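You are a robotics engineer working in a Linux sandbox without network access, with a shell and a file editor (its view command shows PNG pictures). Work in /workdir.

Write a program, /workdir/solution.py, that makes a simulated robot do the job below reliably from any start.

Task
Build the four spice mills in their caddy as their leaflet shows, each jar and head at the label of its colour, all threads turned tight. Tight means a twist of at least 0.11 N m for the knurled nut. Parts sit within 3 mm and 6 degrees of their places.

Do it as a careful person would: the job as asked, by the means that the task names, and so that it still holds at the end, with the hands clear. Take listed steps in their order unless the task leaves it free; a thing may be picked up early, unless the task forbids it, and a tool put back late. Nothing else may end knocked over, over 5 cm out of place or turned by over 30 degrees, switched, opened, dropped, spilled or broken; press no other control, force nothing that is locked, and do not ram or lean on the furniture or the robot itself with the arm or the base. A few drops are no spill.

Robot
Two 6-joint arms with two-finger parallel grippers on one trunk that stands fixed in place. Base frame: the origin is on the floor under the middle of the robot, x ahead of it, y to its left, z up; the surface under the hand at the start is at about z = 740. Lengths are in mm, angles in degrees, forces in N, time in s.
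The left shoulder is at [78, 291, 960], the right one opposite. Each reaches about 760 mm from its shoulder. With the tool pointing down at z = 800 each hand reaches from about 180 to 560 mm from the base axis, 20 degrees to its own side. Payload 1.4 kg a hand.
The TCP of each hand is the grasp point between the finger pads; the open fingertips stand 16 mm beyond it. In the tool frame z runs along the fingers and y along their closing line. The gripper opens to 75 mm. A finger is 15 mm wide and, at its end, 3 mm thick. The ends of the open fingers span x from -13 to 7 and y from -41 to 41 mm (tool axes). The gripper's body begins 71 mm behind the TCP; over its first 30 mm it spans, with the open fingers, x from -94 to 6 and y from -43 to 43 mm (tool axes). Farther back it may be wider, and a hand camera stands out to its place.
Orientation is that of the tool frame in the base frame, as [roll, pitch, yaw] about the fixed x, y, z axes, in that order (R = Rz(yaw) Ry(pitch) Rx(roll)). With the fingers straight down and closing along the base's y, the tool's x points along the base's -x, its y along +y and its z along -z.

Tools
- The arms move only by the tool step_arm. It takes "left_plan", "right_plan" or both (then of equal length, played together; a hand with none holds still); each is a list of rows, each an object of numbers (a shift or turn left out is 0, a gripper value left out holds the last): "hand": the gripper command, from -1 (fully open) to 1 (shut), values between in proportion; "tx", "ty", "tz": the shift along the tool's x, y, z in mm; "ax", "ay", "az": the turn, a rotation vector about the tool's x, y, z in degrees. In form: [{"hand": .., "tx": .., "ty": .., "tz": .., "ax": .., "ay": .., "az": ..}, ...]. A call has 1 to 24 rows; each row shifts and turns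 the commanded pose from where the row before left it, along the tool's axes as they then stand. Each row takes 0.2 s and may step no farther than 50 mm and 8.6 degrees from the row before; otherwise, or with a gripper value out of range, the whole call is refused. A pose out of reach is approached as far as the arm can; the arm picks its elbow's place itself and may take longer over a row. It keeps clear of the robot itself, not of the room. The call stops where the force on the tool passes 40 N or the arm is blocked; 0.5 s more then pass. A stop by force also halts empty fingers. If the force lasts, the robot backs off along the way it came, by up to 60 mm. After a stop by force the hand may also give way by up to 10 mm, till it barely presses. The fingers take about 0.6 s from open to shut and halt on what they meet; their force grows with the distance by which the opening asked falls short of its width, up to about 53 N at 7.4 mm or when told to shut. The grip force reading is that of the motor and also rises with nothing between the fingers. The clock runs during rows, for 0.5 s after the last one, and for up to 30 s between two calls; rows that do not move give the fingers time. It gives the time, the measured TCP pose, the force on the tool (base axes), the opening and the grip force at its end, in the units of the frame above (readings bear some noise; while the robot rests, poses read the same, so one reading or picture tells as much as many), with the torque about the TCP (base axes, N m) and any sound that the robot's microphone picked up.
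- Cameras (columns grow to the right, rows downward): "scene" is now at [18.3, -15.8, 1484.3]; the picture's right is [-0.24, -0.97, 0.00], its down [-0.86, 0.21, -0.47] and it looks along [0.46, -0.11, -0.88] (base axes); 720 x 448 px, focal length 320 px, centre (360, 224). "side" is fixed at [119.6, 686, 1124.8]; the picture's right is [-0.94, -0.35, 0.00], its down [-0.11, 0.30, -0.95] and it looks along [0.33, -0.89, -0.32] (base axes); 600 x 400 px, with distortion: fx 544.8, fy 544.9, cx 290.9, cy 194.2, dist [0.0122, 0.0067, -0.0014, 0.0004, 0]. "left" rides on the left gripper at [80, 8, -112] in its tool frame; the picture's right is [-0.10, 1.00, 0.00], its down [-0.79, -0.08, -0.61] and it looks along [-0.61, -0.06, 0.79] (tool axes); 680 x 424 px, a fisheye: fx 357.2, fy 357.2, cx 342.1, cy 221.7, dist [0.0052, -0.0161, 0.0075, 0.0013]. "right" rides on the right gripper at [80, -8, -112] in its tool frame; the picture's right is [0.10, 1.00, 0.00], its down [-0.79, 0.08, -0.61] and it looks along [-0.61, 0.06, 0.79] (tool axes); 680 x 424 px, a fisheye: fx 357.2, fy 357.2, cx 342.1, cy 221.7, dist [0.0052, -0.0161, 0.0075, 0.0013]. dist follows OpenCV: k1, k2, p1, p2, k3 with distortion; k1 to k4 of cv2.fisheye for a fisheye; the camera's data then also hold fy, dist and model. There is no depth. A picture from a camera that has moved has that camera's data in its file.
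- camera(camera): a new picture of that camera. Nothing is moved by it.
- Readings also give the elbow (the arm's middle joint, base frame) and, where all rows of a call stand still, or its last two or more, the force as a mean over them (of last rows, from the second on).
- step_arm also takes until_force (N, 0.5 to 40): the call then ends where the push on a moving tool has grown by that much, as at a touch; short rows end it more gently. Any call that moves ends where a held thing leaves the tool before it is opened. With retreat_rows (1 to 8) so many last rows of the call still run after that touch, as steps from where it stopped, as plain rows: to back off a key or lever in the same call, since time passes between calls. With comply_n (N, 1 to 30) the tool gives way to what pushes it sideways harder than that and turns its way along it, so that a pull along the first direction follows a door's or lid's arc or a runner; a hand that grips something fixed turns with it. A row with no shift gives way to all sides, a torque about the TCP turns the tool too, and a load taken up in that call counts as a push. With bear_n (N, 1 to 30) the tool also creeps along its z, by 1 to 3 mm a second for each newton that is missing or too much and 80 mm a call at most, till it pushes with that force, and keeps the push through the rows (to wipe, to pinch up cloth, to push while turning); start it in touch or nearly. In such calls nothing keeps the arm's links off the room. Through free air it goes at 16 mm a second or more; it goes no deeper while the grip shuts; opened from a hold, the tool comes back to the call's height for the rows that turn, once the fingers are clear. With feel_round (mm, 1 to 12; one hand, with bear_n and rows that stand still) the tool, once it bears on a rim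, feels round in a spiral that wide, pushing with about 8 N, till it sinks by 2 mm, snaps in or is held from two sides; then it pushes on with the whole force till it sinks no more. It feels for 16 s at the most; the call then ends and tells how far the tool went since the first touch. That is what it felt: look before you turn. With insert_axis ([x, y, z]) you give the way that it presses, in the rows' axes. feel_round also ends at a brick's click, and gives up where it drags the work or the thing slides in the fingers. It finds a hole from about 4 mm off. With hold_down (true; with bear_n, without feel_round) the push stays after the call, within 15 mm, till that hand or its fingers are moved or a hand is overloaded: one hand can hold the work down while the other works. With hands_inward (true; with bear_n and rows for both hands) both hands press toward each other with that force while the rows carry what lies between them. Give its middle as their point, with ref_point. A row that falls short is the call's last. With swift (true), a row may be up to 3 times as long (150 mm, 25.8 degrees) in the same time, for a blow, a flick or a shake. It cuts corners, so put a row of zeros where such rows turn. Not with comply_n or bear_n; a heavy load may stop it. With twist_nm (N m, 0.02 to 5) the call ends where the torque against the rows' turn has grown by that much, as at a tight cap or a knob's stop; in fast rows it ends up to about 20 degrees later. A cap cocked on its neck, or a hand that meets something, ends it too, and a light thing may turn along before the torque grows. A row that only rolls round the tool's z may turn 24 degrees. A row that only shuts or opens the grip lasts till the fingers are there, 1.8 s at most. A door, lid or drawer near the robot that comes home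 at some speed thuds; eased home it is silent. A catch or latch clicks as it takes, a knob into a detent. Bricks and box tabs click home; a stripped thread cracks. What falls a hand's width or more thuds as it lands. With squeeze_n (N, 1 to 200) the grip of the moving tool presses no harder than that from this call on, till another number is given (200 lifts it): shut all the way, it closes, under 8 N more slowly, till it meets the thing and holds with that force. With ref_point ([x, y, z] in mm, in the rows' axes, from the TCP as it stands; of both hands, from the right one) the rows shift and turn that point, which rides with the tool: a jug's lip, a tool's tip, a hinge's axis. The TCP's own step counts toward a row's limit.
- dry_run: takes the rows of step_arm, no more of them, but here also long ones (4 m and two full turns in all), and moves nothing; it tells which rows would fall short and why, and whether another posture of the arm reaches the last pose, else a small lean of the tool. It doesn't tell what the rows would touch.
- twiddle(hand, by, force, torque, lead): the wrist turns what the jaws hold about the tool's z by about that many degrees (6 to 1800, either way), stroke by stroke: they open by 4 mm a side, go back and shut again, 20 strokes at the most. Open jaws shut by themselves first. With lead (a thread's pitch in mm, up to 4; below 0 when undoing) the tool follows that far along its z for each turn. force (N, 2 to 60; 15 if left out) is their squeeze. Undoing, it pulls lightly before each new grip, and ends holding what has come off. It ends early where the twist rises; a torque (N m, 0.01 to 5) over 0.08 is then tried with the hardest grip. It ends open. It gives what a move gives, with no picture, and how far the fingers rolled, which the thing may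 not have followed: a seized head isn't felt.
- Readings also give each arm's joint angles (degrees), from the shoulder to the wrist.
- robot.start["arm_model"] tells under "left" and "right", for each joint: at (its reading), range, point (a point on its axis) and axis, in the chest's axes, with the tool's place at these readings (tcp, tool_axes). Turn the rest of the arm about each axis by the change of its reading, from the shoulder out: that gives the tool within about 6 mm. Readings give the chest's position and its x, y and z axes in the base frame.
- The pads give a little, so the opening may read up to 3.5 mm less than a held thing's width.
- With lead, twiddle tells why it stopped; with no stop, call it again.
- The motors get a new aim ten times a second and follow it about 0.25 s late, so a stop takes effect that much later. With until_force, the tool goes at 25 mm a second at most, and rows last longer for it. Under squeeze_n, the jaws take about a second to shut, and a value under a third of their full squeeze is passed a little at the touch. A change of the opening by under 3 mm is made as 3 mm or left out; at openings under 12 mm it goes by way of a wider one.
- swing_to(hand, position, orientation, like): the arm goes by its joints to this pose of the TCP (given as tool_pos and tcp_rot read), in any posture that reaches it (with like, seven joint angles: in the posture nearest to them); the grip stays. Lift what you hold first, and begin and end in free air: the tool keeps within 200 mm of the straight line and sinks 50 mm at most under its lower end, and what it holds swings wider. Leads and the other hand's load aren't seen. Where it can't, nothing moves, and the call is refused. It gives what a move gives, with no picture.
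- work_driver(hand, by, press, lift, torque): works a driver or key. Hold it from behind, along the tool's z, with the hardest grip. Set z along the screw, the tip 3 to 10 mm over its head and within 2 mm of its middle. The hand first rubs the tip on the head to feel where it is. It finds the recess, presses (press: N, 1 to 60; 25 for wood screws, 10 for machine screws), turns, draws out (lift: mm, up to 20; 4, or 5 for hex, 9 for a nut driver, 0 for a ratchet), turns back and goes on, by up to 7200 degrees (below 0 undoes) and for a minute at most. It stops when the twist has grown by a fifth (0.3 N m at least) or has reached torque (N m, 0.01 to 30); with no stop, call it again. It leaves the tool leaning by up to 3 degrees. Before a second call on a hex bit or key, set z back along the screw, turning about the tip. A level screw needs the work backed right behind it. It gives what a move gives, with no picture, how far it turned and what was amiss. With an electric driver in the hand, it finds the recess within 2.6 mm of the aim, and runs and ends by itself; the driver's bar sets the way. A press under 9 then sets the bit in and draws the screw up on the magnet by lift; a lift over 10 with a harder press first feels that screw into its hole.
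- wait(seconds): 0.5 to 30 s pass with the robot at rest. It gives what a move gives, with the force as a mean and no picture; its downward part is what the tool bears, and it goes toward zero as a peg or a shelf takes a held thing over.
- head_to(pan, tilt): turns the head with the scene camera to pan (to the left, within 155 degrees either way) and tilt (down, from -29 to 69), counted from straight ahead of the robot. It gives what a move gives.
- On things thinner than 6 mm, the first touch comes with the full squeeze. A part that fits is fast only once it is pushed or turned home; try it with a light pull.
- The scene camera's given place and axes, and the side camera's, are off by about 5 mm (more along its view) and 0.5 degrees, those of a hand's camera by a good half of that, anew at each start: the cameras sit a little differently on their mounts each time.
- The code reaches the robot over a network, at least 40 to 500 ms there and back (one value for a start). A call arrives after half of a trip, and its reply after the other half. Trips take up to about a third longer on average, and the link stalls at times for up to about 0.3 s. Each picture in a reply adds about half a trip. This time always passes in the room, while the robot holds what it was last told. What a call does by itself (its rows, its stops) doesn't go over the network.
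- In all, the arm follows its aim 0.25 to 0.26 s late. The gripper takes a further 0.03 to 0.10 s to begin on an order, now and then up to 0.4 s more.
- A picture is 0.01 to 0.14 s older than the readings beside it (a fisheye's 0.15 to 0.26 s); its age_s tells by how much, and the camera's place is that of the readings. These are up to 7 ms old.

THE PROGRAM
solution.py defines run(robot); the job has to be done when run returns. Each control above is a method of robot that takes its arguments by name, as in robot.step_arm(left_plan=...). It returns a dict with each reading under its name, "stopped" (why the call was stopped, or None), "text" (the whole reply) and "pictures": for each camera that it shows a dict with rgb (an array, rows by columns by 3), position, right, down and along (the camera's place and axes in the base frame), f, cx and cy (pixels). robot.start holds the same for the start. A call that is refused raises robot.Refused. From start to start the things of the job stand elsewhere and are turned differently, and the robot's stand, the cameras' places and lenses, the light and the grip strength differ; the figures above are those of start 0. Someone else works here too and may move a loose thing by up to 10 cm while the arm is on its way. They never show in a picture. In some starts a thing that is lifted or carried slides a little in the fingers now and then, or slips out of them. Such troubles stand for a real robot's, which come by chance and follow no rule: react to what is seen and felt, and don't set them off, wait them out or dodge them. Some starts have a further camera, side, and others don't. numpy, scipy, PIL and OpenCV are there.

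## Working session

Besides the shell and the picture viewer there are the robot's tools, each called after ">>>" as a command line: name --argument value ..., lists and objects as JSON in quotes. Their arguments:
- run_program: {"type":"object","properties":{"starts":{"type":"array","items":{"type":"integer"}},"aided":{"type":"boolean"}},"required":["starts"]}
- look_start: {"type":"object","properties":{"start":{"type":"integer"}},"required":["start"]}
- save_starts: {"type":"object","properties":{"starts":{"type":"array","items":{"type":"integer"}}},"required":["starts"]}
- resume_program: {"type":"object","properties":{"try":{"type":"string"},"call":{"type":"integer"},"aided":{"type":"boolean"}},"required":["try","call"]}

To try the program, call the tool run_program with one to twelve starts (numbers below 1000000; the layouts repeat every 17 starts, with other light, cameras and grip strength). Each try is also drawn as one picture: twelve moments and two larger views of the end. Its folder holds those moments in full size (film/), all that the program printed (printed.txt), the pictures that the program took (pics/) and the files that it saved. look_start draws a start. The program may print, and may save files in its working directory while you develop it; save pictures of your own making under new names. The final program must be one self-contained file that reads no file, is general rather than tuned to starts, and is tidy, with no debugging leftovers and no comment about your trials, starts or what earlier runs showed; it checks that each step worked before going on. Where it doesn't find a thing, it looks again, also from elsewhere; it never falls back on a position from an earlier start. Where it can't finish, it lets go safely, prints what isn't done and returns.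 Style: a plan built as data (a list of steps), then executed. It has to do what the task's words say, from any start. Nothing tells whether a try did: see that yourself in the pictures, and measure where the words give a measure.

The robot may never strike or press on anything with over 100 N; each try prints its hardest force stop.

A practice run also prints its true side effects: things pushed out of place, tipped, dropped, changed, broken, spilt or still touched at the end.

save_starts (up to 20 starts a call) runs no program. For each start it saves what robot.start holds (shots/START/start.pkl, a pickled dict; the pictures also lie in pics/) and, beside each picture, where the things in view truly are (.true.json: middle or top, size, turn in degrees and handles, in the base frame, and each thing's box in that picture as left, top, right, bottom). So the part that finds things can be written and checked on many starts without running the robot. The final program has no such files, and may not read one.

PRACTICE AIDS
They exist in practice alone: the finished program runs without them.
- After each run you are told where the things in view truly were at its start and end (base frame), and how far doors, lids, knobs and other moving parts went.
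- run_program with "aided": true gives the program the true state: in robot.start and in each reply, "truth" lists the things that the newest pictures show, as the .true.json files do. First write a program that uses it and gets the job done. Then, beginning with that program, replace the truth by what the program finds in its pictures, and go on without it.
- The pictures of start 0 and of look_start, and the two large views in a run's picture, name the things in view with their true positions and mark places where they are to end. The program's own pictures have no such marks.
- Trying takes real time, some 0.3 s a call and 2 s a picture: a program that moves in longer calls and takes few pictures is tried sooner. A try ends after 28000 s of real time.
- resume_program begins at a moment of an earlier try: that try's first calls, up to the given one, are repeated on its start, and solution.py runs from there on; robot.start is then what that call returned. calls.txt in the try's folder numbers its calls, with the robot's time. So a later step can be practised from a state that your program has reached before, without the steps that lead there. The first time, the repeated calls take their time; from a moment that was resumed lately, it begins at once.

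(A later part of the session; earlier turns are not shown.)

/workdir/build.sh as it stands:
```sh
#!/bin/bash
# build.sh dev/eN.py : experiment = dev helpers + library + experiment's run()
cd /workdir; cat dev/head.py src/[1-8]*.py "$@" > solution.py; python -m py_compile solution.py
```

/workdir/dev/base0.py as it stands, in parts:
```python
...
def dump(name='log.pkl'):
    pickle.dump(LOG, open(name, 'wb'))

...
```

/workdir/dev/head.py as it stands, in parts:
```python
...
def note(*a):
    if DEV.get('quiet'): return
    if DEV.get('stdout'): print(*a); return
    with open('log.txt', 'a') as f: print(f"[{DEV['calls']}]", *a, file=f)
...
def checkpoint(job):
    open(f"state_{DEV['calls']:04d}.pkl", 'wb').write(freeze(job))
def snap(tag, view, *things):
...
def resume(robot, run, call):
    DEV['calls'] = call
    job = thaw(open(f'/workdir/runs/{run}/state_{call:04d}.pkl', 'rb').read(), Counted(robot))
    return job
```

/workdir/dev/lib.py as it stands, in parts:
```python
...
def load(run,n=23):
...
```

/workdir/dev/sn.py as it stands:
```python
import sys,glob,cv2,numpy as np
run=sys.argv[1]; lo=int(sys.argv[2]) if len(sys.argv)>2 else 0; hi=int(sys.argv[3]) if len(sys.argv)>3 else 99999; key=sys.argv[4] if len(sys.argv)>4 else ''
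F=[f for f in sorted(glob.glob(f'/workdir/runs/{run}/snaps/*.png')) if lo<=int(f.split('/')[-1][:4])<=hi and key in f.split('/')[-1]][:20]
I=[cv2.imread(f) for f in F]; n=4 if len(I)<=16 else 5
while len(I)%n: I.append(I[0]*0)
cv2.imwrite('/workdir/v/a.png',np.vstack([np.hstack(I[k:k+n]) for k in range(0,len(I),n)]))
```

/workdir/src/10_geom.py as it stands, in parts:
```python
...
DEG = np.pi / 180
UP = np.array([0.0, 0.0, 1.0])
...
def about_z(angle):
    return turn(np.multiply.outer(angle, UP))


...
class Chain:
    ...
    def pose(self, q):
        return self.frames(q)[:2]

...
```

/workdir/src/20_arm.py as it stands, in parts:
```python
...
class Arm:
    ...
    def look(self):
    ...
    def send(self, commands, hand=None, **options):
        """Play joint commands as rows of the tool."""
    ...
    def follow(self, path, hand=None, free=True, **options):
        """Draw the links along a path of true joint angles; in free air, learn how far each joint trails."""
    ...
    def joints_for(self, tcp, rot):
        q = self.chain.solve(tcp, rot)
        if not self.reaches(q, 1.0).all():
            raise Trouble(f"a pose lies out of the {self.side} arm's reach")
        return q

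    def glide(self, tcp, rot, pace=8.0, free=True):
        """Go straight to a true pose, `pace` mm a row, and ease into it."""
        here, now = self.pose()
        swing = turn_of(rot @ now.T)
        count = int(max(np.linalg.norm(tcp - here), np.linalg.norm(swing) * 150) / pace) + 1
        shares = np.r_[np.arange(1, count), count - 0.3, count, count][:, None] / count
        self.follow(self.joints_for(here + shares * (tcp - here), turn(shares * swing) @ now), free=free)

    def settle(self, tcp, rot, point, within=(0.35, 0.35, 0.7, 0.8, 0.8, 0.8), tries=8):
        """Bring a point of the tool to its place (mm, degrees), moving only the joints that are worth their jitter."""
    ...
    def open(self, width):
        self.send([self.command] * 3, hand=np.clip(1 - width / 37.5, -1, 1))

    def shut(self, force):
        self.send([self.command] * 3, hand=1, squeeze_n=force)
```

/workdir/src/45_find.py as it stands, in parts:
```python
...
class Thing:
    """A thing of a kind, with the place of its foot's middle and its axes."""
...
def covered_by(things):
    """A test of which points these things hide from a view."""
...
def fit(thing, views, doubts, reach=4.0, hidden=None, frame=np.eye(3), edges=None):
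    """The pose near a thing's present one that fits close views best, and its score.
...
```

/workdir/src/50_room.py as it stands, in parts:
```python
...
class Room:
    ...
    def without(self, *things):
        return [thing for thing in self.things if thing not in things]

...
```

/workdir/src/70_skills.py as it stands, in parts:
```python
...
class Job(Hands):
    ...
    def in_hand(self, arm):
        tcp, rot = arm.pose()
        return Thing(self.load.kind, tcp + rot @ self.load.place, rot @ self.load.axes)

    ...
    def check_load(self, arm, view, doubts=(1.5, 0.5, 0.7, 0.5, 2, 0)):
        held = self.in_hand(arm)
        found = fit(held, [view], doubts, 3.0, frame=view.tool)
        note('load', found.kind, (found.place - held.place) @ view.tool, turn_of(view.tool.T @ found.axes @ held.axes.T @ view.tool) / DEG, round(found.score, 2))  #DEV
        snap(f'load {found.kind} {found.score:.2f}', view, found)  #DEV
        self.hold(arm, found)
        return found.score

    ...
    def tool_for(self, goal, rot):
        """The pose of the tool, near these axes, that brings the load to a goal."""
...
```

```bash
cd /workdir && cat runs/015_start0/log.txt; python dev/sn.py 015_start0
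```

```text
[288] stroke 0 height 4.48 [ 0.66 -0.73  0.02] 1.01 1.13 [-0.62 -0.16  4.27] F[ 1.6 -0.6 -0.2] M[0.04 0.02 0.01] w21.2 lag[ 0.15 -1.73 -0.3  -0.4   0.71 -0.55] 
[289]     20.5 [-0.53 -0.77  3.8 ] F[-2.8  0.4  0.6] M[0.04 0.06 0.02] w21.2 lag[-0.53  1.57 -1.18 -1.18  0.59  1.1 ] 
[290]     -19.4 [-1.05 -0.29  3.55] F[-3.   0.1  0.1] M[-0.01 -0.03  0.02] w21.2 lag[-0.62  1.67 -1.42  1.68  0.54  1.14] 
[291]     -59.5 [-1.05 -0.24  3.36] F[-2.1  0.3  1.2] M[ 0.   -0.06  0.06] w21.2 lag[-0.47  1.46 -1.12  1.46  0.82  1.18] 
[298] stroke 1 height 4.21 [ 0.25 -0.31  0.04] 1.06 1.11 [1.05 1.11 4.71] F[ 2.7 -0.3  0.8] M[0.   0.   0.05] w21.4 lag[ 0.1  -2.03  0.23 -0.76  0.59  0.25] 
[299]     20.4 [ 0.71 -0.11  3.58] F[-1.2  0.   0.7] M[-0.06  0.03  0.04] w21.4 lag[-0.54  1.9  -0.06 -0.48  0.87  1.17] 
[300]     -19.6 [ 0.93 -1.04  3.4 ] F[-4.  -0.5  0.6] M[ 0.02 -0.02  0.06] w21.4 lag[-0.54  1.44 -1.11  1.57  0.59  1.17] 
[301]     -59.7 [ 0.34 -1.71  3.4 ] F[-2.6  0.9  3.6] M[-0.01 -0.03  0.02] w21.4 lag[-0.43  1.38 -1.09  1.47  0.6   1.22] 
[307] stroke 2 height 4.08 [-0.16 -0.49  0.  ] 1.05 1.17 [0.05 0.62 3.97] F[-1.9 -0.5 -0.5] M[0.   0.01 0.02] w21.0 lag[ 0.22  1.46 -1.1   1.36 -0.79 -0.64] 
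[308]     20.1 [0.57 0.28 3.58] F[ 0.2 -0.8  2.6] M[0.07 0.1  0.07] w21.0 lag[-0.53  1.72  0.48 -0.91  0.92  0.87] 
[309]     -19.8 [ 0.46 -0.57  3.33] F[-3.7  0.5  1.7] M[ 0.   -0.02  0.07] w21.0 lag[-0.49  1.72 -1.08  1.82  0.8   1.08] 
[310]     -59.8 [ 0.12 -0.98  3.32] F[-3.1 -0.4  1. ] M[ 0.03 -0.05  0.05] w21.0 lag[-0.53  1.53 -0.73  1.43  0.58  1.05] 
[317] stroke 3 height 3.78 [ 0.24 -0.23  0.01] 1.16 1.14 [-0.04 -0.31  4.15] F[ 2.2 -0.2  0. ] M[0.03 0.02 0.02] w21.2 lag[ 0.29 -2.24  0.41 -0.83  0.66  0.43] 
[318]     20.7 [-0.32 -0.33  3.31] F[-1.4  0.4  1.8] M[-0.04  0.02  0.08] w21.2 lag[-0.43  1.57  0.48 -1.12  0.89  1.37] 
[319]     -19.5 [-0.22 -0.63  3.26] F[-2.7 -0.3  0.2] M[ 0.02 -0.03  0.09] w21.2 lag[-0.48  1.42 -0.8   1.26  0.67  1.18] 
[320]     -59.6 [-0.17 -0.6   3.22] F[-2.3  0.1  2.1] M[ 0.04 -0.02  0.09] w21.2 lag[-0.51  1.4  -0.86  1.38  0.54  1.08] 
[326] stroke 4 height 3.44 [ 0.46 -0.25 -0.  ] 1.08 1.18 [-0.57  0.32  4.42] F[ 2.4 -0.3  0.6] M[0.02 0.07 0.04] w21.4 lag[ 0.08 -2.12  0.53 -0.96  0.59  0.52] 
[327]     20.5 [ 0.02 -0.39  3.44] F[ 0.5 -0.3  3.1] M[0.03 0.06 0.07] w21.4 lag[-0.54  1.79  0.38 -0.98  0.64  1.16] 
[328]     -19.5 [-0.28 -0.71  3.04] F[-3.2  0.4  0.3] M[-0.02 -0.02  0.07] w21.4 lag[-0.51  1.69 -1.12  1.74  0.63  1.26] 
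[329]     -59.5 [-0.45 -1.07  3.02] F[-2.7 -0.5  1.1] M[ 0.05 -0.03  0.04] w21.4 lag[-0.41  1.71 -1.1   1.75  0.68  1.3 ] 
[336] stroke 5 height 2.9 [ 0.1  -0.48 -0.02] 1.14 1.05 [-0.2   0.08  1.55] F[ 2.3  0.1 -0.4] M[ 0.03  0.06 -0.02] w21.0 lag[ 0.17 -1.85  0.5  -0.92  0.7  -0.65] 
[337]     20.5 [-0.69 -0.53  0.55] F[-2.4 -0.2  0.1] M[0.   0.08 0.02] w21.0 lag[-0.48  1.47 -0.82 -1.23  0.87  1.16] 
[338]     -19.6 [-0.17 -0.35  0.67] F[-2.6  1.3  1.3] M[-0.01 -0.01  0.07] w21.0 lag[-0.52  1.48 -0.85  1.86  0.8   1.06] 
[339]     -59.6 [-0.89 -0.37  0.6 ] F[-3.4 -0.1  0.7] M[ 0.08 -0.11  0.06] w21.0 lag[-0.41  1.33 -0.61  1.54  0.98  1.13] 
[346] stroke 6 height 2.79 [ 0.31 -0.39  0.02] 1.03 1.08 [0.35 1.15 3.87] F[ 1.5 -0.5  0.5] M[0.01 0.02 0.04] w21.2 lag[ 0.2  -2.05  0.25 -0.77  0.93  0.74] 
[347]     20.3 [ 0.79 -0.01  2.73] F[-2.   0.9  0.3] M[-0.02  0.12  0.07] w21.2 lag[-0.56  1.35 -0.47 -1.27  0.79  1.02] 
[348]     -19.6 [ 1.1  -0.97  2.49] F[-3.4  0.1  0.5] M[ 0.02 -0.04  0.05] w21.2 lag[-0.53  1.56 -0.87  1.55  0.61  1.22] 
[349]     -59.7 [ 0.59 -1.73  2.51] F[-3.4  0.5  1.3] M[ 0.02 -0.09  0.03] w21.2 lag[-0.39  1.46 -0.67  1.29  0.65  1.28] 
[356] stroke 7 height 2.08 [ 0.33 -0.54 -0.  ] 1.02 1.09 [0.63 0.28 2.12] F[ 3.  -0.8  0.5] M[0.01 0.04 0.03] w21.4 lag[ 0.2  -2.03  0.45 -0.69  0.87  0.54] 
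[357]     20.6 [-0.08 -0.46  1.16] F[-0.9  0.9  1.8] M[-0.03  0.05  0.07] w21.4 lag[-0.48  1.83  0.42 -0.57  0.97  1.38] 
[358]     -19.5 [ 0.13 -0.48  0.92] F[-2.8 -0.3  0.7] M[ 0.03 -0.07  0.01] w21.4 lag[-0.58  1.54 -0.88  1.66  0.71  1.25] 
[359]     -59.8 [-0.28 -0.99  0.83] F[-3.1 -0.7  2.4] M[ 0.06 -0.01  0.05] w21.4 lag[-0.48  1.42 -0.76  1.44  0.69  1.05] 
[364] stroke 8 height 1.7 [ 0.17 -0.44 -0.01] 1.09 1.04 [0.96 0.41 2.37] F[ 2.4  0.3 -0.6] M[-0.02  0.02 -0.02] w21.0 lag[ 0.28 -2.02  0.49 -0.72 -0.85 -0.66] 
[365]     20.3 [0.48 0.11 1.53] F[-1.1  0.1  2.2] M[0.03 0.07 0.06] w21.0 lag[-0.64  1.8   0.49 -0.8   0.74  1.05] 
[366]     -19.7 [ 0.6  -0.85  1.03] F[-3.9  0.   1.4] M[-0.01 -0.05  0.07] w21.0 lag[-0.57  1.44 -0.65  1.21  0.62  1.09] 
[367]     -59.7 [-0.06 -1.56  1.63] F[-0.7  0.6 -2.3] M[ 0.01 -0.03  0.06] w21.0 lag[-0.55 -2.07 -0.67  1.09  0.44  1.08] 
[371] stroke 9 height 1.44 [ 0.15 -0.3   0.03] 1.15 1.11 [-1.09  1.29  2.31] F[ 4.1  0.6 -0.7] M[-0.04 -0.05 -0.03] w21.2 lag[ 0.17 -2.07  0.54  1.2  -0.78 -0.56] 
[372]     20.5 [0.79 0.1  0.9 ] F[-1.1 -0.7  1.4] M[0.05 0.05 0.06] w21.2 lag[-0.51  1.58  0.72 -0.9   1.12  1.13] 
[373]     -19.6 [ 1.14 -0.79  0.61] F[-2.9 -0.1  0.2] M[ 0.06 -0.07  0.06] w21.2 lag[-0.59  1.36 -0.62  1.39  0.65  1.03] 
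[374]     -59.5 [ 0.4  -1.97  1.01] F[ 0.4 -0.1 -1. ] M[0.02 0.02 0.05] w21.2 lag[-0.5  -2.13 -0.79  1.44  0.49  1.2 ] 
[381] stroke 10 height 0.99 [ 0.73 -0.26  0.04] 1.06 0.87 [ 0.54 -0.59  2.48] F[ 2.7 -0.7 -0.2] M[ 0.03  0.03 -0.06] w21.4 lag[ 0.17 -1.95  0.82 -1.09  0.75 -0.56] 
[382]     20.5 [-0.65 -0.8   1.4 ] F[-2.9  0.6  1. ] M[0.03 0.05 0.1 ] w21.4 lag[-0.51  1.46 -0.35 -1.88  0.83  1.06] 
[383]     -19.3 [-0.6  -0.56  1.21] F[-2.5  0.2  2.9] M[ 0.09 -0.04  0.04] w21.4 lag[-0.62  1.42 -0.37  0.8   0.67  1.16] 
[384]     -59.4 [-0.68 -0.56  0.62] F[-3.4 -0.6  1.7] M[ 0.08 -0.08  0.07] w21.4 lag[-0.66  1.45 -0.6   1.1   0.5   1.05] 
[391] stroke 11 height 0.77 [0.47 0.12 0.05] 1.14 1.07 [ 0.47 -0.36  1.37] F[ 3.1 -0.2 -0.3] M[-0.02  0.05  0.02] w21.2 lag[ 0.1  -2.44  0.72 -1.39  0.81  0.72] 
[392]     20.2 [-0.33 -0.62  0.17] F[-3.5 -0.6  1.2] M[0.04 0.03 0.01] w21.2 lag[-0.68  1.41 -0.77 -1.71  0.73  0.95] 
[393]     -19.6 [-0.14 -1.23 -0.06] F[-3.7  0.   0. ] M[-0.05 -0.05  0.02] w21.2 lag[-0.55  1.4  -0.78  1.1   0.89  1.22] 
[394]     -59.9 [ 0.08 -1.6  -0.1 ] F[-3.5 -0.7  0.8] M[ 0.01 -0.1   0.01] w21.2 lag[-0.54  1.08 -0.3   0.67  0.71  0.91] 
[401] stroke 12 height 0.37 [-0.23 -0.32 -0.03] 1.13 1.22 [-0.37  0.1   0.38] F[3.6 0.3 0. ] M[0.   0.05 0.04] w21.2 lag[ 0.04 -2.23  0.82 -0.92  0.61  0.24] 
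[402]     20.2 [-0.72 -0.64 -0.42] F[-3.2  0.1  0.6] M[0.   0.05 0.06] w21.2 lag[-0.59  1.29 -0.4  -1.65  0.63  0.81] 
[403]     -19.7 [-0.12 -0.06 -0.57] F[-3.8 -1.4  0.9] M[ 0.1  -0.06  0.06] w21.2 lag[-0.68  1.2  -0.33  0.95  0.59  0.82] 
[404]     -59.3 [-0.15 -0.74 -0.24] F[ 0.2  0.5 -2.9] M[ 0.04 -0.03  0.07] w21.2 lag[-0.67 -2.34 -0.55  1.24  0.46  1.21] 
[411] stroke 13 height -0.14 [-0.24 -0.26 -0.01] 1.17 1.14 [-0.18 -0.74 -0.02] F[ 4.3 -0.1 -0.5] M[0.04 0.05 0.04] w21.4 lag[ 0.12 -2.14  1.05 -1.17  0.54  0.55] 
[412]     20.2 [-0.13 -0.71 -0.93] F[-2.7  0.9  0.2] M[0.03 0.04 0.05] w21.4 lag[-0.61  1.39 -0.34 -1.91  0.36  0.94] 
[413]     -19.5 [-0.08 -0.31 -1.08] F[-3.8 -0.5  0.6] M[ 0.04 -0.06  0.05] w21.4 lag[-0.63  1.26 -0.14  0.45  0.48  1.15] 
[414]     -59.7 [-0.13 -0.82 -0.74] F[-0.1  0.1 -3.4] M[ 0.03 -0.01  0.07] w21.4 lag[-0.64 -2.19 -0.52  0.82  0.26  0.94] 
```

View /workdir/v/a.png

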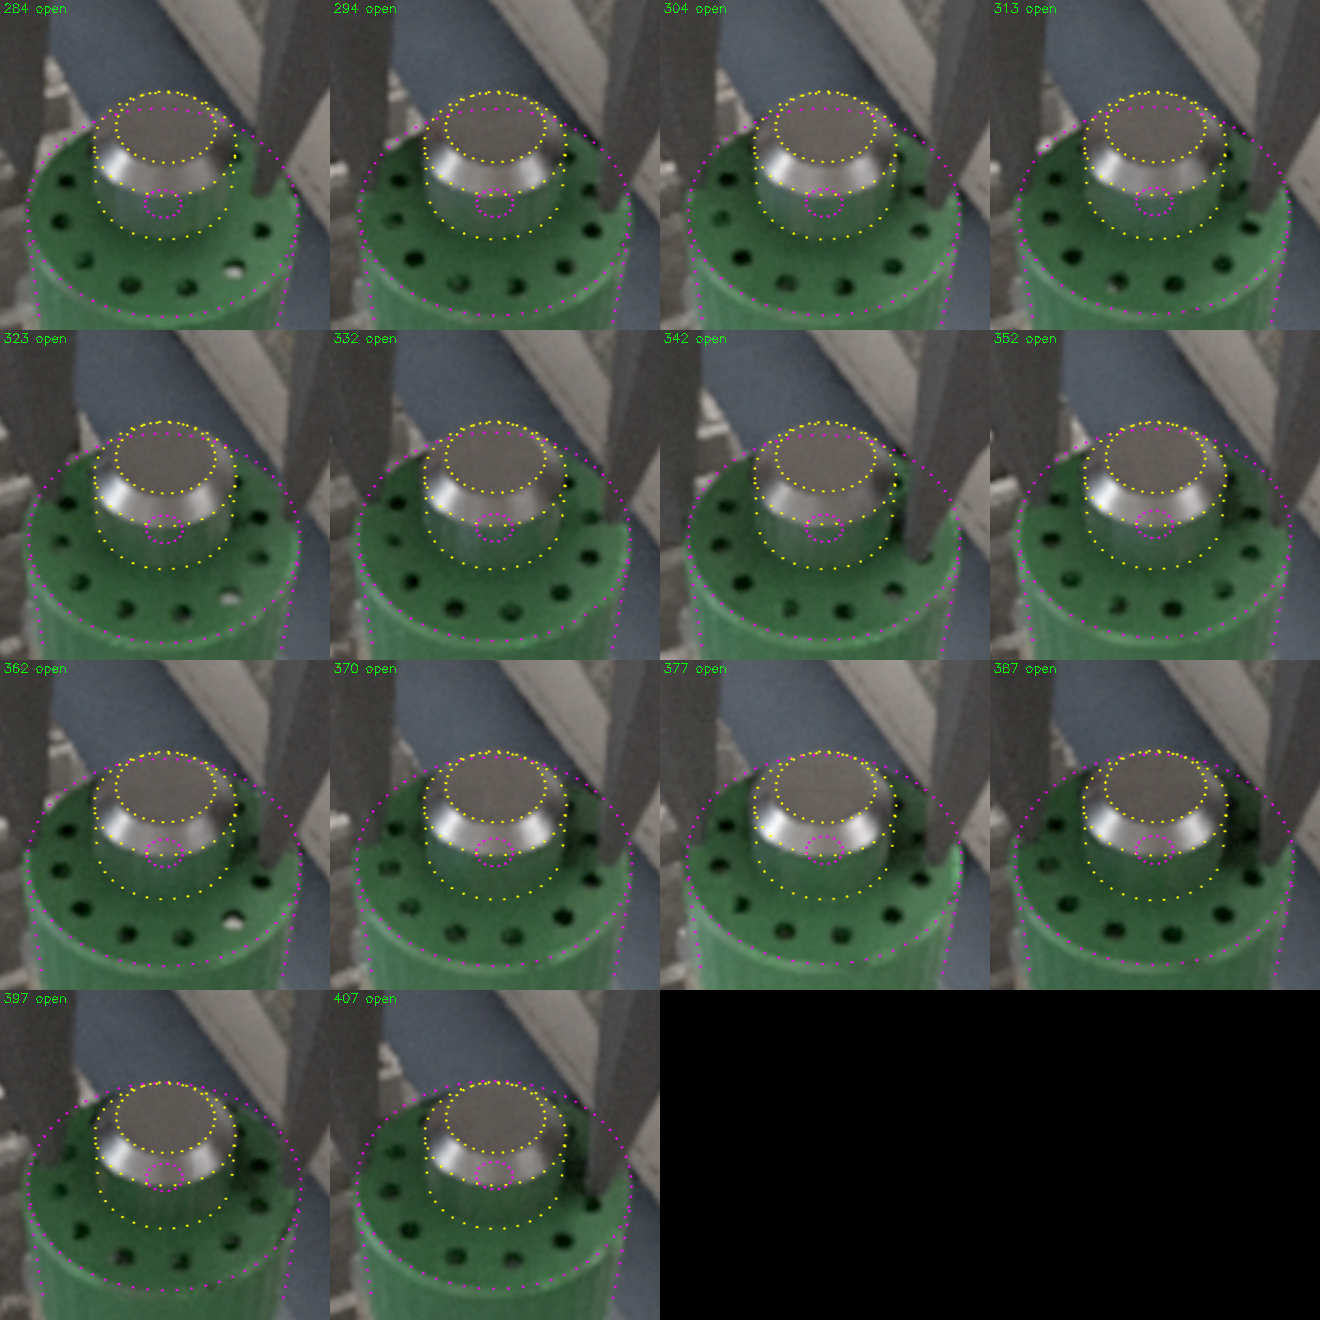

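```bash
cd /workdir && ls runs/015_start0/*.pkl | tail -2
cat > dev/e12.py <<'E'
def state_line(arm):
    r = arm.reply; s = arm.side
    extra = [k + str(v) for k, v in r.items() if not (k.startswith(('left', 'right', 'chest', 'head')) or k in ('time', 'text', 'pictures', 'stopped'))]
    return f"F{np.array(r[s + '_ft_force'])} M{np.array(r[s + '_moment'])} w{arm.width} lag{(arm.command - arm.q) / DEG} {extra or ''}"
def run(robot):
    job = resume(robot, '015_start0', 415)
    arm = job.arms['right']; goal = job.goal; rot = job.rot; nut = job.in_hand(arm)
    head = Thing('head', goal.place - 30 * UP)
    height = 0
    def arc(a, b, rise, step=7):
        rots = about_z(np.r_[np.linspace(a, b, int(abs(a - b) / step) + 2)[1:], b] * DEG) @ rot
        return arm.joints_for(goal.place + rise * UP - rots @ job.load.place, rots)
    last = -120
    for stroke, squeeze in enumerate([10, 10, 10, 10, 15, 22, 32, 50]):
        arm.follow(arc(last, 0, 2.0))
        view = arm.look()
        h = fit(head, [view], (1, 1, .3, 0, 0, 0), 2, covered_by([Thing('nut', goal.place + height * UP)]))
        n = fit(Thing('nut', h.place + (30 + height) * UP), [view], (.1, .1, 1, 0, 0, 0), 2)
        c = fit(job.caddy, [view], (2, 2, .3, 0, 0, 1), 3, covered_by(job.room.without(job.caddy)))
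        snap('open', view, n, h)
        height = n.place[2] - h.place[2] - 30
        goal.place[:2] = h.place[:2]
        arm.settle(goal.place + (1.) * UP - rot @ job.load.place, rot, job.load.place, (.7, .7, .7, 1.5, 1.5, 1.5), 3)
        arm.shut(squeeze)
        note('stroke', stroke, squeeze, 'height', round(height, 2), h.place - head.place, 'caddy', c.place - job.caddy.place, round((c.yaw - job.caddy.yaw) / DEG, 1), job.in_hand(arm).place - goal.place, state_line(arm))
        checkpoint(job)
        for a in range(0, -120 if stroke < 4 else -60, -15):
            arm.follow(arc(a, a - 15, 0., 4), free=False); last = a - 15
            held = job.in_hand(arm)
            note('   ', round(held.yaw / DEG, 1), held.place - goal.place, state_line(arm))
        arm.open(34)
    checkpoint(job)
E
./build.sh dev/e12.py
```

```text
runs/015_start0/state_0411.pkl
runs/015_start0/state_0415.pkl
```

>>> resume_program --try "015_start0" --call 415

```text
start 0: the program ran to its end; ended at 909 s after 101 calls; force stops 0; side effects: none; picture: runs/016_start0/film.png
truly, at the start (base frame, mm): sea salt mill jar middle [302.0, 121.0, 800.0], turned 19.0 degrees; grinding ring middle [317.0, -74.0, 748.0], turned 53.0 degrees; grinding cone middle [381.0, 158.0, 753.0], turned 89.0 degrees; blue mill head middle [507.0, -449.0, 755.0], turned 173.0 degrees; pink salt mill jar middle [440.0, 61.0, 800.0], turned 29.0 degrees; grinding ring middle [293.0, -205.0, 748.0], turned 17.0 degrees; grinding cone middle [387.0, -94.0, 753.0], turned -2.0 degrees; red mill head middle [327.0, -434.0, 755.0], turned -162.0 degrees; pepper mill jar middle [486.0, 155.0, 800.0], turned 94.0 degrees; grinding ring middle [366.0, -200.0, 748.0], turned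 -107.0 degrees; grinding cone middle [383.0, -154.0, 753.0], turned -85.0 degrees; black mill head middle [300.0, -509.0, 755.0], turned -161.0 degrees; dill seed mill jar middle [315.0, 30.0, 800.0], turned -5.0 degrees; grinding ring middle [351.0, -328.0, 748.0], turned 72.0 degrees; grinding cone middle [345.0, -263.0, 753.0], turned -92.0 degrees; green mill head middle [433.0, -404.0, 755.0], turned -177.0 degrees
truly, at the end (base frame, mm): sea salt mill jar middle [302.0, 121.0, 800.0], turned 19.0 degrees; grinding ring middle [317.0, -74.0, 748.0], turned 53.0 degrees; grinding cone middle [381.0, 158.0, 753.0], turned 89.0 degrees; blue mill head middle [465.0, -486.0, 755.0], turned 174.0 degrees; pink salt mill jar middle [440.0, 61.0, 800.0], turned 29.0 degrees; grinding ring middle [293.0, -205.0, 748.0], turned 17.0 degrees; grinding cone middle [387.0, -94.0, 753.0], turned -2.0 degrees; red mill head middle [327.0, -434.0, 755.0], turned -162.0 degrees; pepper mill jar middle [486.0, 155.0, 800.0], turned 94.0 degrees; grinding ring middle [366.0, -200.0, 748.0], turned -107.0 degrees; grinding cone middle [383.0, -154.0, 753.0], turned -85.0 degrees; black mill head middle [300.0, -509.0, 755.0], turned -161.0 degrees; dill seed mill jar middle [475.0, -294.0, 812.0], turned -92.0 degrees; green mill head middle [475.0, -294.0, 850.0], turned -166.0 degrees; knurled nut middle [267.0, -281.0, 746.0], turned 119.0 degrees; knurled nut middle [475.0, -294.0, 872.0], turned 74.0 degrees
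```

```bash
cd /workdir && cat runs/016_start0/log.txt; python dev/sn.py 016_start0
```

```text
[421] stroke 0 10 height -0.12 [0.63 0.75 0.05] caddy [0.92 1.24 0.05] -0.3 [-0.39 -0.61  0.21] F[2.9 0.3 0.6] M[0.   0.04 0.01] w21.2 lag[ 0.04 -2.32  1.05 -1.15  0.73 -0.8 ] 
[422]     45.4 [ 0.14 -1.27 -0.03] F[-4.5 -0.8 -0.1] M[0.04 0.01 0.04] w21.2 lag[-0.6   0.82  0.23 -2.12  0.53  0.87] 
[423]     30.5 [-0.48 -1.18  0.02] F[ 4.2 -0.4 -0.5] M[0.06 0.08 0.06] w21.2 lag[-0.63 -2.18  1.26 -1.08  0.54  0.91] 
[424]     15.3 [ 0.72 -1.15 -0.32] F[-1.9 -0.6 -0.4] M[0.01 0.03 0.04] w21.2 lag[-0.65  1.19 -0.32 -1.29  0.46  0.69] 
[425]     0.4 [-1.24 -1.53 -0.06] F[-1.6  0.3 -3.3] M[0.03 0.06 0.05] w21.2 lag[-0.56 -2.19 -0.85 -1.2   0.58  0.86] 
[426]     -14.8 [ 0.2  -0.81 -0.51] F[-2.8  0.4 -0.5] M[ 0.03 -0.07  0.04] w21.2 lag[-0.56  0.78  0.22  0.57  0.74  0.64] 
[427]     -29.5 [-1.79 -0.88 -0.17] F[-0.3  0.  -2.9] M[ 0.04 -0.02  0.08] w21.2 lag[-0.61 -2.3  -0.69  1.12  0.66  0.9 ] 
[428]     -44.7 [-0.27 -1.36 -0.71] F[-3.4 -1.1  0.6] M[ 0.08 -0.08  0.07] w21.2 lag[-0.62  0.99 -0.08  0.86  0.45  0.72] 
[429]     -59.8 [-0.92 -1.63 -0.29] F[ 0.3  0.  -3.4] M[0.03 0.   0.05] w21.2 lag[-0.56 -2.45 -0.45  1.1   0.48  0.71] 
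[436] stroke 1 10 height 1.05 [-0.36 -0.44 -0.01] caddy [-0.19  1.57  0.07] 0.3 [0.58 1.02 1.35] F[ 2.5 -0.2  0.4] M[-0.01 -0.02  0.02] w21.0 lag[-0.01 -2.45  1.23 -1.12  0.73  0.2 ] 
[437]     45.7 [ 0.4 -0.4  1.4] F[3.2 0.3 0.6] M[-0.05  0.01  0.05] w21.0 lag[-0.71 -2.39  1.54 -1.39  0.57  0.96] 
[438]     30.8 [ 0.18 -0.24  0.29] F[-0.4 -0.6  1.8] M[0.06 0.07 0.12] w21.0 lag[-0.77  1.45  1.2  -1.    0.53  0.97] 
[439]     16.0 [ 0.63 -0.03  0.46] F[-3.1 -0.2 -0.9] M[0.02 0.03 0.18] w21.0 lag[-0.91  1.06 -0.15 -1.54  0.34  1.11] 
[440]     0.4 [ 0.14 -0.23  1.2 ] F[ 1.9  0.5 -4.5] M[0.   0.04 0.09] w21.4 lag[-0.67 -2.48 -0.44 -1.35  0.68  0.65] 
[441]     -14.1 [-0.13  0.05  0.48] F[-3.4 -0.4  0.1] M[ 0.07 -0.04  0.12] w21.0 lag[-0.8   1.18 -0.32  0.99  0.58  1.09] 
[442]     -29.0 [-0.58 -0.01  1.13] F[ 0.2 -1.  -2.5] M[ 0.06 -0.03  0.09] w21.4 lag[-0.64 -2.26 -0.78  1.38  0.94  1.3 ] 
[443]     -44.2 [-0.42  0.51  0.57] F[-3.1  0.   0.5] M[ 0.05 -0.08  0.1 ] w21.2 lag[-0.7   1.14 -0.22  0.89  0.85  0.95] 
[444]     -59.0 [-0.36  0.7   0.98] F[ 0.   0.1 -3.3] M[ 0.04 -0.02  0.1 ] w21.2 lag[-0.83 -2.39 -0.57  1.29  0.62  1.09] 
[451] stroke 2 10 height -0.13 [0.3  0.57 0.01] caddy [0.43 1.52 0.08] 0.1 [-0.4  -0.37  1.82] F[2.8 0.5 0.2] M[0.01 0.01 0.  ] w21.0 lag[-0.02 -2.23  1.04 -0.97  0.73 -0.77] 
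[452]     45.8 [ 0.09 -0.43  1.06] F[-2.6  0.2  0.2] M[0.03 0.08 0.13] w21.2 lag[-0.71  1.2  -0.31 -1.5   0.6   0.92] 
[453]     31.2 [ 1.26 -0.33  1.91] F[ 4.9  0.8 -0.4] M[0.03 0.06 0.1 ] w21.2 lag[-0.67 -2.37  1.4  -1.08  0.78  1.33] 
[454]     16.2 [ 0.25 -0.76  0.95] F[-1.2 -0.2  2.7] M[0.07 0.03 0.1 ] w21.0 lag[-0.67  1.39  1.29 -1.09  0.72  1.36] 
[455]     0.9 [ 0.5  -1.2   0.69] F[-4.1  0.6  0.4] M[0.   0.01 0.08] w21.4 lag[-0.71  1.29 -0.53 -1.06  0.45  1.11] 
[456]     -14.0 [-0.32 -1.14  0.58] F[-3.8 -0.1  0.2] M[-0.01 -0.05  0.14] w21.0 lag[-0.66  1.11 -0.32  1.17  0.61  1.25] 
[457]     -29.1 [-1.74 -0.53  1.34] F[-0.6 -0.6 -3.6] M[ 0.03 -0.02  0.1 ] w21.2 lag[-0.67 -2.29 -0.73  1.26  0.69  1.05] 
[458]     -44.2 [-0.98 -0.16  1.02] F[-4.3  0.6 -0.8] M[ 0.02 -0.05  0.09] w21.2 lag[-0.68  0.85  0.2   0.48  0.73  0.92] 
[459]     -59.0 [-0.33 -0.98  1.42] F[ 1.8  0.2 -2.8] M[ 0.05 -0.05  0.17] w21.2 lag[-0.74 -2.65 -0.14  1.05  0.37  1.14] 
[465] stroke 3 10 height 1.27 [-0.93 -0.12 -0.03] caddy [-0.92  1.81  0.04] 0.3 [1.17 0.22 1.32] F[3.3 0.2 0.7] M[-0.03  0.06  0.  ] w21.0 lag[-0.64 -2.23  1.36 -1.2  -0.97 -0.81] 
[466]     45.6 [1.17 0.07 0.36] F[-1.3  0.8  3.3] M[0.05 0.07 0.11] w21.2 lag[-0.73  1.65  1.14 -0.99  0.66  1.03] 
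[467]     30.6 [2.78 0.69 0.67] F[-3.6 -0.3  0.3] M[0.04 0.06 0.11] w21.4 lag[-0.84  0.87  0.27 -1.86  0.6   0.93] 
[468]     15.6 [ 2.24 -0.02  0.93] F[2.8 0.8 0.1] M[0.01 0.   0.09] w21.0 lag[-0.78 -2.2   1.37 -0.92  0.56  1.02] 
[469]     0.6 [ 4.19 -0.41  0.37] F[-3.2  0.9  0.3] M[0.03 0.01 0.12] w21.4 lag[-0.78  1.11 -0.13 -1.06  0.41  0.95] 
[470]     -14.5 [ 2.04 -0.96  0.83] F[ 0.6 -0.7 -2.4] M[ 0.   -0.03  0.09] w21.0 lag[-0.77 -2.43 -0.37  1.23  0.31  0.9 ] 
[471]     -29.4 [ 0.03 -0.49  0.98] F[ 0.5  0.8 -3.4] M[ 0.04 -0.05  0.15] w21.2 lag[-0.78 -2.17 -0.76  1.21  0.42  1.  ] 
[472]     -44.6 [ 1.54 -0.38  0.4 ] F[-1.8  0.   0.5] M[ 0.04 -0.05  0.09] w21.2 lag[-0.67  1.11 -0.09  0.9   0.64  0.87] 
[473]     -59.2 [ 0.94 -0.71  0.75] F[-0.2  0.  -3.2] M[ 0.08 -0.07  0.14] w21.2 lag[-0.67 -2.49 -0.27  1.02  0.57  1.29] 
[479] stroke 4 15 height 0.98 [-0.69  0.09 -0.01] caddy [0.04 1.46 0.03] -0.0 [0.85 0.63 1.76] F[ 2.4  0.3 -0.8] M[-0.01  0.04  0.01] w21.0 lag[-0.71 -2.39  1.49 -1.29 -1.    0.07] 
[480]     45.6 [1.38 0.12 0.43] F[-0.8  0.2  2.4] M[0.03 0.04 0.12] w21.2 lag[-0.92  1.4   1.38 -1.17  0.36  0.9 ] 
[481]     30.6 [ 0.86 -0.49  0.01] F[-0.5  0.2  2.2] M[0.03 0.08 0.11] w21.4 lag[-0.74  1.41  1.29 -1.14  0.6   1.04] 
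[482]     15.6 [ 1.43 -0.58  0.1 ] F[-3.3  0.5 -0.5] M[-0.01  0.08  0.13] w21.0 lag[-0.7   1.04 -0.15 -1.59  0.67  1.07] 
[483]     0.8 [ 1.16 -0.87  0.87] F[-0.1 -0.2 -3.4] M[0.01 0.   0.08] w21.4 lag[-0.77 -2.2  -0.91 -0.9   0.47  1.19] 
[490] stroke 5 22 height 1.07 [-0.47  0.37  0.01] caddy [0.8  2.23 0.07] -0.1 [1.16 0.44 1.74] F[ 2.   0.1 -0.2] M[-0.03  0.02  0.01] w20.8 lag[-0.8  -2.18  1.42 -1.26 -1.25  0.06] 
[491]     46.2 [2.78 0.69 1.36] F[-3.1  0.3 -0.7] M[0.08 0.03 0.24] w21.0 lag[-0.81  0.98  0.2  -1.89  0.96  1.62] 
[492]     30.9 [ 2.55 -0.    1.92] F[3.7 0.3 0.9] M[0.06 0.08 0.18] w21.0 lag[-0.82 -2.63  2.12 -1.68  0.73  1.35] 
[493]     15.6 [ 1.46 -0.93  1.64] F[ 3.8 -0.2  0.2] M[0.03 0.04 0.17] w20.8 lag[-0.91 -2.42  1.73 -1.46  0.28  1.08] 
[494]     1.2 [ 1.19 -0.96  0.72] F[-3.5 -0.5  0.9] M[-0.01  0.03  0.2 ] w21.0 lag[-0.82  1.17 -0.21 -1.6   0.57  1.66] 
[500] stroke 6 32 height -0.16 [0.45 0.59 0.  ] caddy [-0.33  1.56  0.05] 0.5 [-0.4   0.12  1.14] F[2.7 0.4 0.4] M[0.03 0.02 0.  ] w20.8 lag[-0.02 -2.41  1.59 -1.48  0.62  0.14] 
[501]     47.0 [ 0.8  -0.48  0.37] F[-4.1  1.3  0.4] M[0.03 0.03 0.35] w20.8 lag[-0.89  0.9   0.08 -2.18  0.74  2.28] 
[502]     31.7 [ 0.81 -0.51  1.17] F[4.2 0.4 0.6] M[0.   0.04 0.23] w21.0 lag[-0.93 -2.32  1.39 -1.23  0.67  2.  ] 
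[503]     16.4 [ 1.81 -0.88  0.52] F[-3.3  0.5 -0.2] M[0.02 0.07 0.21] w20.8 lag[-0.74  0.95  0.06 -1.75  0.95  1.81] 
[504]     2.1 [ 1.13 -1.37  1.  ] F[ 0.5 -0.9 -3.8] M[0.04 0.06 0.32] w20.8 lag[-0.87 -2.55 -0.45 -1.32  0.68  2.46] 
[511] stroke 7 50 height -0.34 [-0.04  0.46 -0.03] caddy [-0.15  1.06  0.04] -0.1 [-0.39  0.52  0.48] F[ 2.5 -1.4 -0.4] M[0.   0.01 0.06] w20.8 lag[-0.03 -2.59  1.43 -1.25  0.42  0.21] 
[512]     47.4 [ 1.19 -0.21 -0.33] F[-3.4  0.8  0. ] M[0.07 0.06 0.42] w20.4 lag[-0.91  0.86 -0.07 -2.2   0.85  2.74] 
[513]     33.3 [2.13 0.29 0.31] F[ 3.7 -0.2  0.6] M[0.03 0.08 0.56] w20.6 lag[-1.16 -2.55  1.39 -1.38  0.69  3.45] 
[514]     17.1 [ 2.73 -0.3  -0.35] F[-4.1 -0.3  0. ] M[0.01 0.09 0.37] w20.8 lag[-0.83  0.82 -0.02 -1.71  1.07  2.5 ] 
[515]     1.9 [ 1.54 -1.07  0.04] F[-0.9  0.  -6. ] M[0.03 0.07 0.3 ] w20.6 lag[-0.93 -2.46 -0.83 -1.05  0.6   2.3 ] 
```

```bash
cd /workdir
cat > dev/e13.py <<'E'
def state_line(arm):
    r = arm.reply; s = arm.side
    return f"F{np.array(r[s + '_ft_force'])} w{arm.width}"
def run(robot):
    job = resume(robot, '013_start0', 180)
    arm = job.arms['right']; jar = [t for t in job.room.things if t.kind == 'jar' and t.colour == 'green'][0]
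    rot = arm.pose()[1]
    for k, off in enumerate([1, 1, 1.5, 1.5, 2, 2, 2.5, 2.5, 3, 3, 4]):
        view = arm.look()
        job.check_load(arm, view, (.5, .3, .5, .3, 1, 0))
        found = fit(jar, [view], (1, 1, .4, 0, 0, .3), 3, covered_by(job.room.without(jar) + [job.in_hand(arm)]))
        goal = Thing('cone', found.place + 119.5 * UP)
        d = off * np.array([np.cos(k * 2.4), np.sin(k * 2.4), 0])
        tcp, rot = job.tool_for(goal, rot)
        arm.settle(tcp + d + 2.5 * UP, rot, job.load.place, (.3, .3, 1, 2, 2, 2), 5)
        note('offset', off, d, job.in_hand(arm).place - goal.place, 'jar', found.place - jar.place)
        for rise in (0, -3, -6):
            arm.glide(tcp + d + rise * UP, rot, 1.0, free=False)
            note('   ', rise, job.in_hand(arm).place - goal.place, state_line(arm))
        arm.glide(tcp + 7 * UP, rot, 2.0, free=False)
        arm.glide(tcp + 4 * UP, rot, 2.0, free=False)
E
./build.sh dev/e13.py
```

```text
(no output)
```

>>> resume_program --try "013_start0" --call 180

```text
start 0: the program ran to its end; ended at 524 s after 119 calls; force stops 0; side effects: sm cone4 is still touched; picture: runs/017_start0/film.png
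truly, at the start (base frame, mm): sea salt mill jar middle [302.0, 121.0, 800.0], turned 19.0 degrees; grinding ring middle [317.0, -74.0, 748.0], turned 53.0 degrees; grinding cone middle [381.0, 158.0, 753.0], turned 89.0 degrees; blue mill head middle [507.0, -449.0, 755.0], turned 173.0 degrees; pink salt mill jar middle [440.0, 61.0, 800.0], turned 29.0 degrees; grinding ring middle [293.0, -205.0, 748.0], turned 17.0 degrees; grinding cone middle [387.0, -94.0, 753.0], turned -2.0 degrees; red mill head middle [327.0, -434.0, 755.0], turned -162.0 degrees; pepper mill jar middle [486.0, 155.0, 800.0], turned 94.0 degrees; grinding ring middle [366.0, -200.0, 748.0], turned -107.0 degrees; grinding cone middle [383.0, -154.0, 753.0], turned -85.0 degrees; black mill head middle [300.0, -509.0, 755.0], turned -161.0 degrees; dill seed mill jar middle [315.0, 30.0, 800.0], turned -5.0 degrees; grinding ring middle [351.0, -328.0, 748.0], turned 72.0 degrees; grinding cone middle [345.0, -263.0, 753.0], turned -92.0 degrees; green mill head middle [433.0, -404.0, 755.0], turned -177.0 degrees
truly, at the end (base frame, mm): sea salt mill jar middle [302.0, 121.0, 800.0], turned 19.0 degrees; grinding ring middle [317.0, -74.0, 748.0], turned 53.0 degrees; grinding cone middle [381.0, 158.0, 753.0], turned 89.0 degrees; blue mill head middle [507.0, -449.0, 755.0], turned 173.0 degrees; pink salt mill jar middle [440.0, 61.0, 800.0], turned 29.0 degrees; grinding ring middle [293.0, -205.0, 748.0], turned 17.0 degrees; grinding cone middle [387.0, -94.0, 753.0], turned -2.0 degrees; red mill head middle [327.0, -434.0, 755.0], turned -162.0 degrees; pepper mill jar middle [486.0, 155.0, 800.0], turned 94.0 degrees; grinding ring middle [366.0, -200.0, 748.0], turned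 -107.0 degrees; grinding cone middle [383.0, -154.0, 753.0], turned -85.0 degrees; black mill head middle [300.0, -509.0, 755.0], turned -161.0 degrees; dill seed mill jar middle [475.0, -294.0, 812.0], turned -90.0 degrees; grinding ring middle [475.0, -294.0, 845.0], turned 35.0 degrees; grinding cone middle [473.0, -293.0, 889.0], turned -105.0 degrees; green mill head middle [433.0, -404.0, 755.0], turned -177.0 degrees
```

```bash
cd /workdir && cat runs/017_start0/log.txt
```

```text
[181] load cone [ 0.   -0.04  0.05] [-0.05  0.09 -0.  ] 1.43
[186] offset 1 [1. 0. 0.] [1.64 0.13 3.07] jar [ 0.62 -0.11  0.03]
[187]     0 [ 0.22 -0.74  2.6 ] F[-1.8 -0.1 -0.3] w14.3
[188]     -3 [-0.07 -0.95 -2.45] F[-0.4  0.2  0.7] w14.3
[189]     -6 [-0.08 -0.46 -5.42] F[-0.7  0.3  1.2] w14.3
[192] load cone [-0.08 -0.    0.05] [-0.03 -0.08 -0.  ] 1.42
[197] offset 1 [-0.74  0.68  0.  ] [-2.72  0.67  2.83] jar [ 0.35 -0.28  0.  ]
[198]     0 [-0.23 -0.32  2.96] F[-4.2  0.4 -1.4] w14.3
[199]     -3 [ 1.45 -0.26  0.89] F[0.3 0.4 0.8] w14.3
[200]     -6 [ 2.88  0.11 -1.73] F[-0.2 -0.1  1.6] w14.3
[203] load cone [-0.09 -0.03  0.04] [-0.01 -0.09  0.  ] 1.34
[208] offset 1.5 [ 0.13 -1.49  0.  ] [-2.29 -1.75  2.47] jar [ 0.18 -0.29  0.01]
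[209]     0 [-1.54 -0.79 -1.55] F[-0.2 -0.2  5. ] w14.3
[210]     -3 [-0.32 -0.64 -4.06] F[4.2 0.9 0.8] w14.3
[211]     -6 [-0.55 -1.11 -7.41] F[3.  0.9 0. ] w14.3
[214] load cone [-0.19 -0.06 -0.03] [-0.03 -0.33 -0.  ] 1.4
[219] offset 1.5 [0.91 1.19 0.  ] [1.24 1.05 2.57] jar [ 0.65 -0.57  0.02]
[220]     0 [0.8  0.06 0.49] F[-3.2  0.5 -0.2] w14.1
[221]     -3 [ 1.6   1.52 -1.95] F[ 0.4 -0.7  1. ] w14.1
[222]     -6 [-0.1  0.7 -5.7] F[-0.2  0.6  0.5] w14.1
[225] load cone [0.02 0.05 0.05] [ 0.02 -0.2  -0.  ] 1.31
[230] offset 2 [-1.97 -0.35  0.  ] [-1.81 -0.34  2.42] jar [ 0.3  -0.41 -0.02]
[231]     0 [-2.31 -0.35 -0.05] F[0.7 0.7 1.2] w14.1
[232]     -3 [-1.69 -0.45 -2.6 ] F[-0.4 -0.2  1.1] w14.1
[233]     -6 [-0.7  -0.26 -4.88] F[0.1 1.1 1.6] w14.1
[236] load cone [-0.1  -0.02  0.01] [-0.02 -0.13 -0.  ] 1.19
[241] offset 2 [ 1.69 -1.07  0.  ] [ 1.87 -0.78  3.21] jar [ 0.03 -0.34 -0.03]
[242]     0 [0.49 0.31 0.28] F[-3.4  0.7  0.2] w14.1
[243]     -3 [ 1.42 -0.32 -1.9 ] F[-0.5  0.5  0.9] w14.1
[244]     -6 [ 1.35 -0.72 -3.27] F[-0.6 -0.2  1.1] w14.1
[247] load cone [ 0.    0.09 -0.01] [ 0.01 -0.03  0.  ] 1.21
[252] offset 2.5 [-0.65  2.41  0.  ] [-0.68  2.25  1.79] jar [ 0.09 -0.36 -0.02]
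[253]     0 [-0.46  4.19  1.33] F[ 3.2  0.1 -0.2] w14.1
[254]     -3 [-0.51  4.59 -1.72] F[-0.1  1.3  3.7] w14.1
[255]     -6 [ 0.1   4.34 -1.84] F[0.5 0.7 5.2] w14.1
[258] load cone [-0.03 -0.09  0.01] [-0.04  0.04  0.  ] 1.42
[263] offset 2.5 [-1.15 -2.22  0.  ] [-1.18 -2.13  2.69] jar [ 0.24 -0.6  -0.02]
[264]     0 [-0.95  0.27  1.81] F[ 2.7  0.3 -0.6] w14.1
[265]     -3 [-0.86 -0.2  -2.74] F[-2.   0.7  1.9] w14.1
[266]     -6 [-0.07 -0.65 -3.44] F[-1.6  0.5  1.1] w14.1
[269] load cone [-0.04 -0.03  0.  ] [-0.02 -0.08 -0.  ] 1.38
[274] offset 3 [2.82 1.03 0.  ] [3.39 1.21 3.79] jar [ 0.33 -0.3  -0.  ]
[275]     0 [3.5  1.41 0.48] F[-3.  -0.2 -0.7] w14.1
[276]     -3 [ 3.85  1.44 -2.02] F[ 0.2 -0.3  5. ] w14.1
[277]     -6 [ 4.14  1.06 -1.63] F[ 3.9 -0.1  1.8] w14.1
[280] load cone [ 0.1  -0.01  0.03] [ 0.02  0.33 -0.  ] 1.32
[283] offset 3 [-2.77  1.14  0.  ] [-2.57  1.11  2.  ] jar [-0.01 -0.73 -0.04]
[284]     0 [-6.03  0.91 -0.43] F[ 3.3  0.  -0.3] w14.1
[285]     -3 [-5.96  1.41 -1.89] F[-1.3  0.2  2.7] w14.1
[286]     -6 [-5.61  1.44 -2.29] F[-0.8 -0.7  6.8] w14.1
[289] load cone [0.02 0.   0.01] [-0.01 -0.09 -0.  ] 1.45
[294] offset 4 [ 1.7  -3.62  0.  ] [ 1.02 -3.79 -0.43] jar [ 0.18 -0.76 -0.01]
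[295]     0 [ 1.06 -1.68  1.48] F[-3.1  0.2 -1.1] w14.1
[296]     -3 [ 0.48 -2.5  -1.89] F[0.  0.4 5.2] w14.1
[297]     -6 [ 0.44 -3.06 -2.25] F[0.2 0.2 4.4] w14.1
```

```bash
cd /workdir
cat > dev/e14.py <<'E'
def run(robot):
    job = resume(robot, '013_start0', 180)
    arm = job.arms['right']
    tcp, rot = arm.pose(); arm.glide(tcp + 25 * UP, rot)
    rng = np.random.default_rng(0); T = [(arm.command.copy(), arm.q.copy(), 0)]
    way = np.ones(6); lag = arm.command - arm.q; base = arm.q.copy()
    for k in range(220):
        lag = arm.command - arm.q
        flip = (rng.random(6) < .25) | ((arm.q - base) * way > 1.5 * DEG)
        flip &= ~((arm.q - base) * way < -1.5 * DEG)
        way = np.where(flip, -way, way)
        step = rng.choice([0, .05, .1, .2, .4], 6) * DEG
        centre = np.radians([0, -.3, -.1, 0, -.1, 0]); half = np.radians([.3, 1.5, .7, 1.0, .8, .6])
        goal = np.where(flip, arm.q + centre + way * half, arm.command) + way * step
        mode = k % 3
        c0 = arm.command.copy()
        arm.send([[goal], [c0 + .6 * (goal - c0), goal, goal], [c0 + .8 * (goal - c0), c0 + .9 * (goal - c0), goal, goal, goal, goal, goal]][mode])
        T.append((arm.command.copy(), arm.q.copy(), mode))
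    pickle.dump(T, open('trace.pkl', 'wb'))
E
./build.sh dev/e14.py
```

```text
(no output)
```

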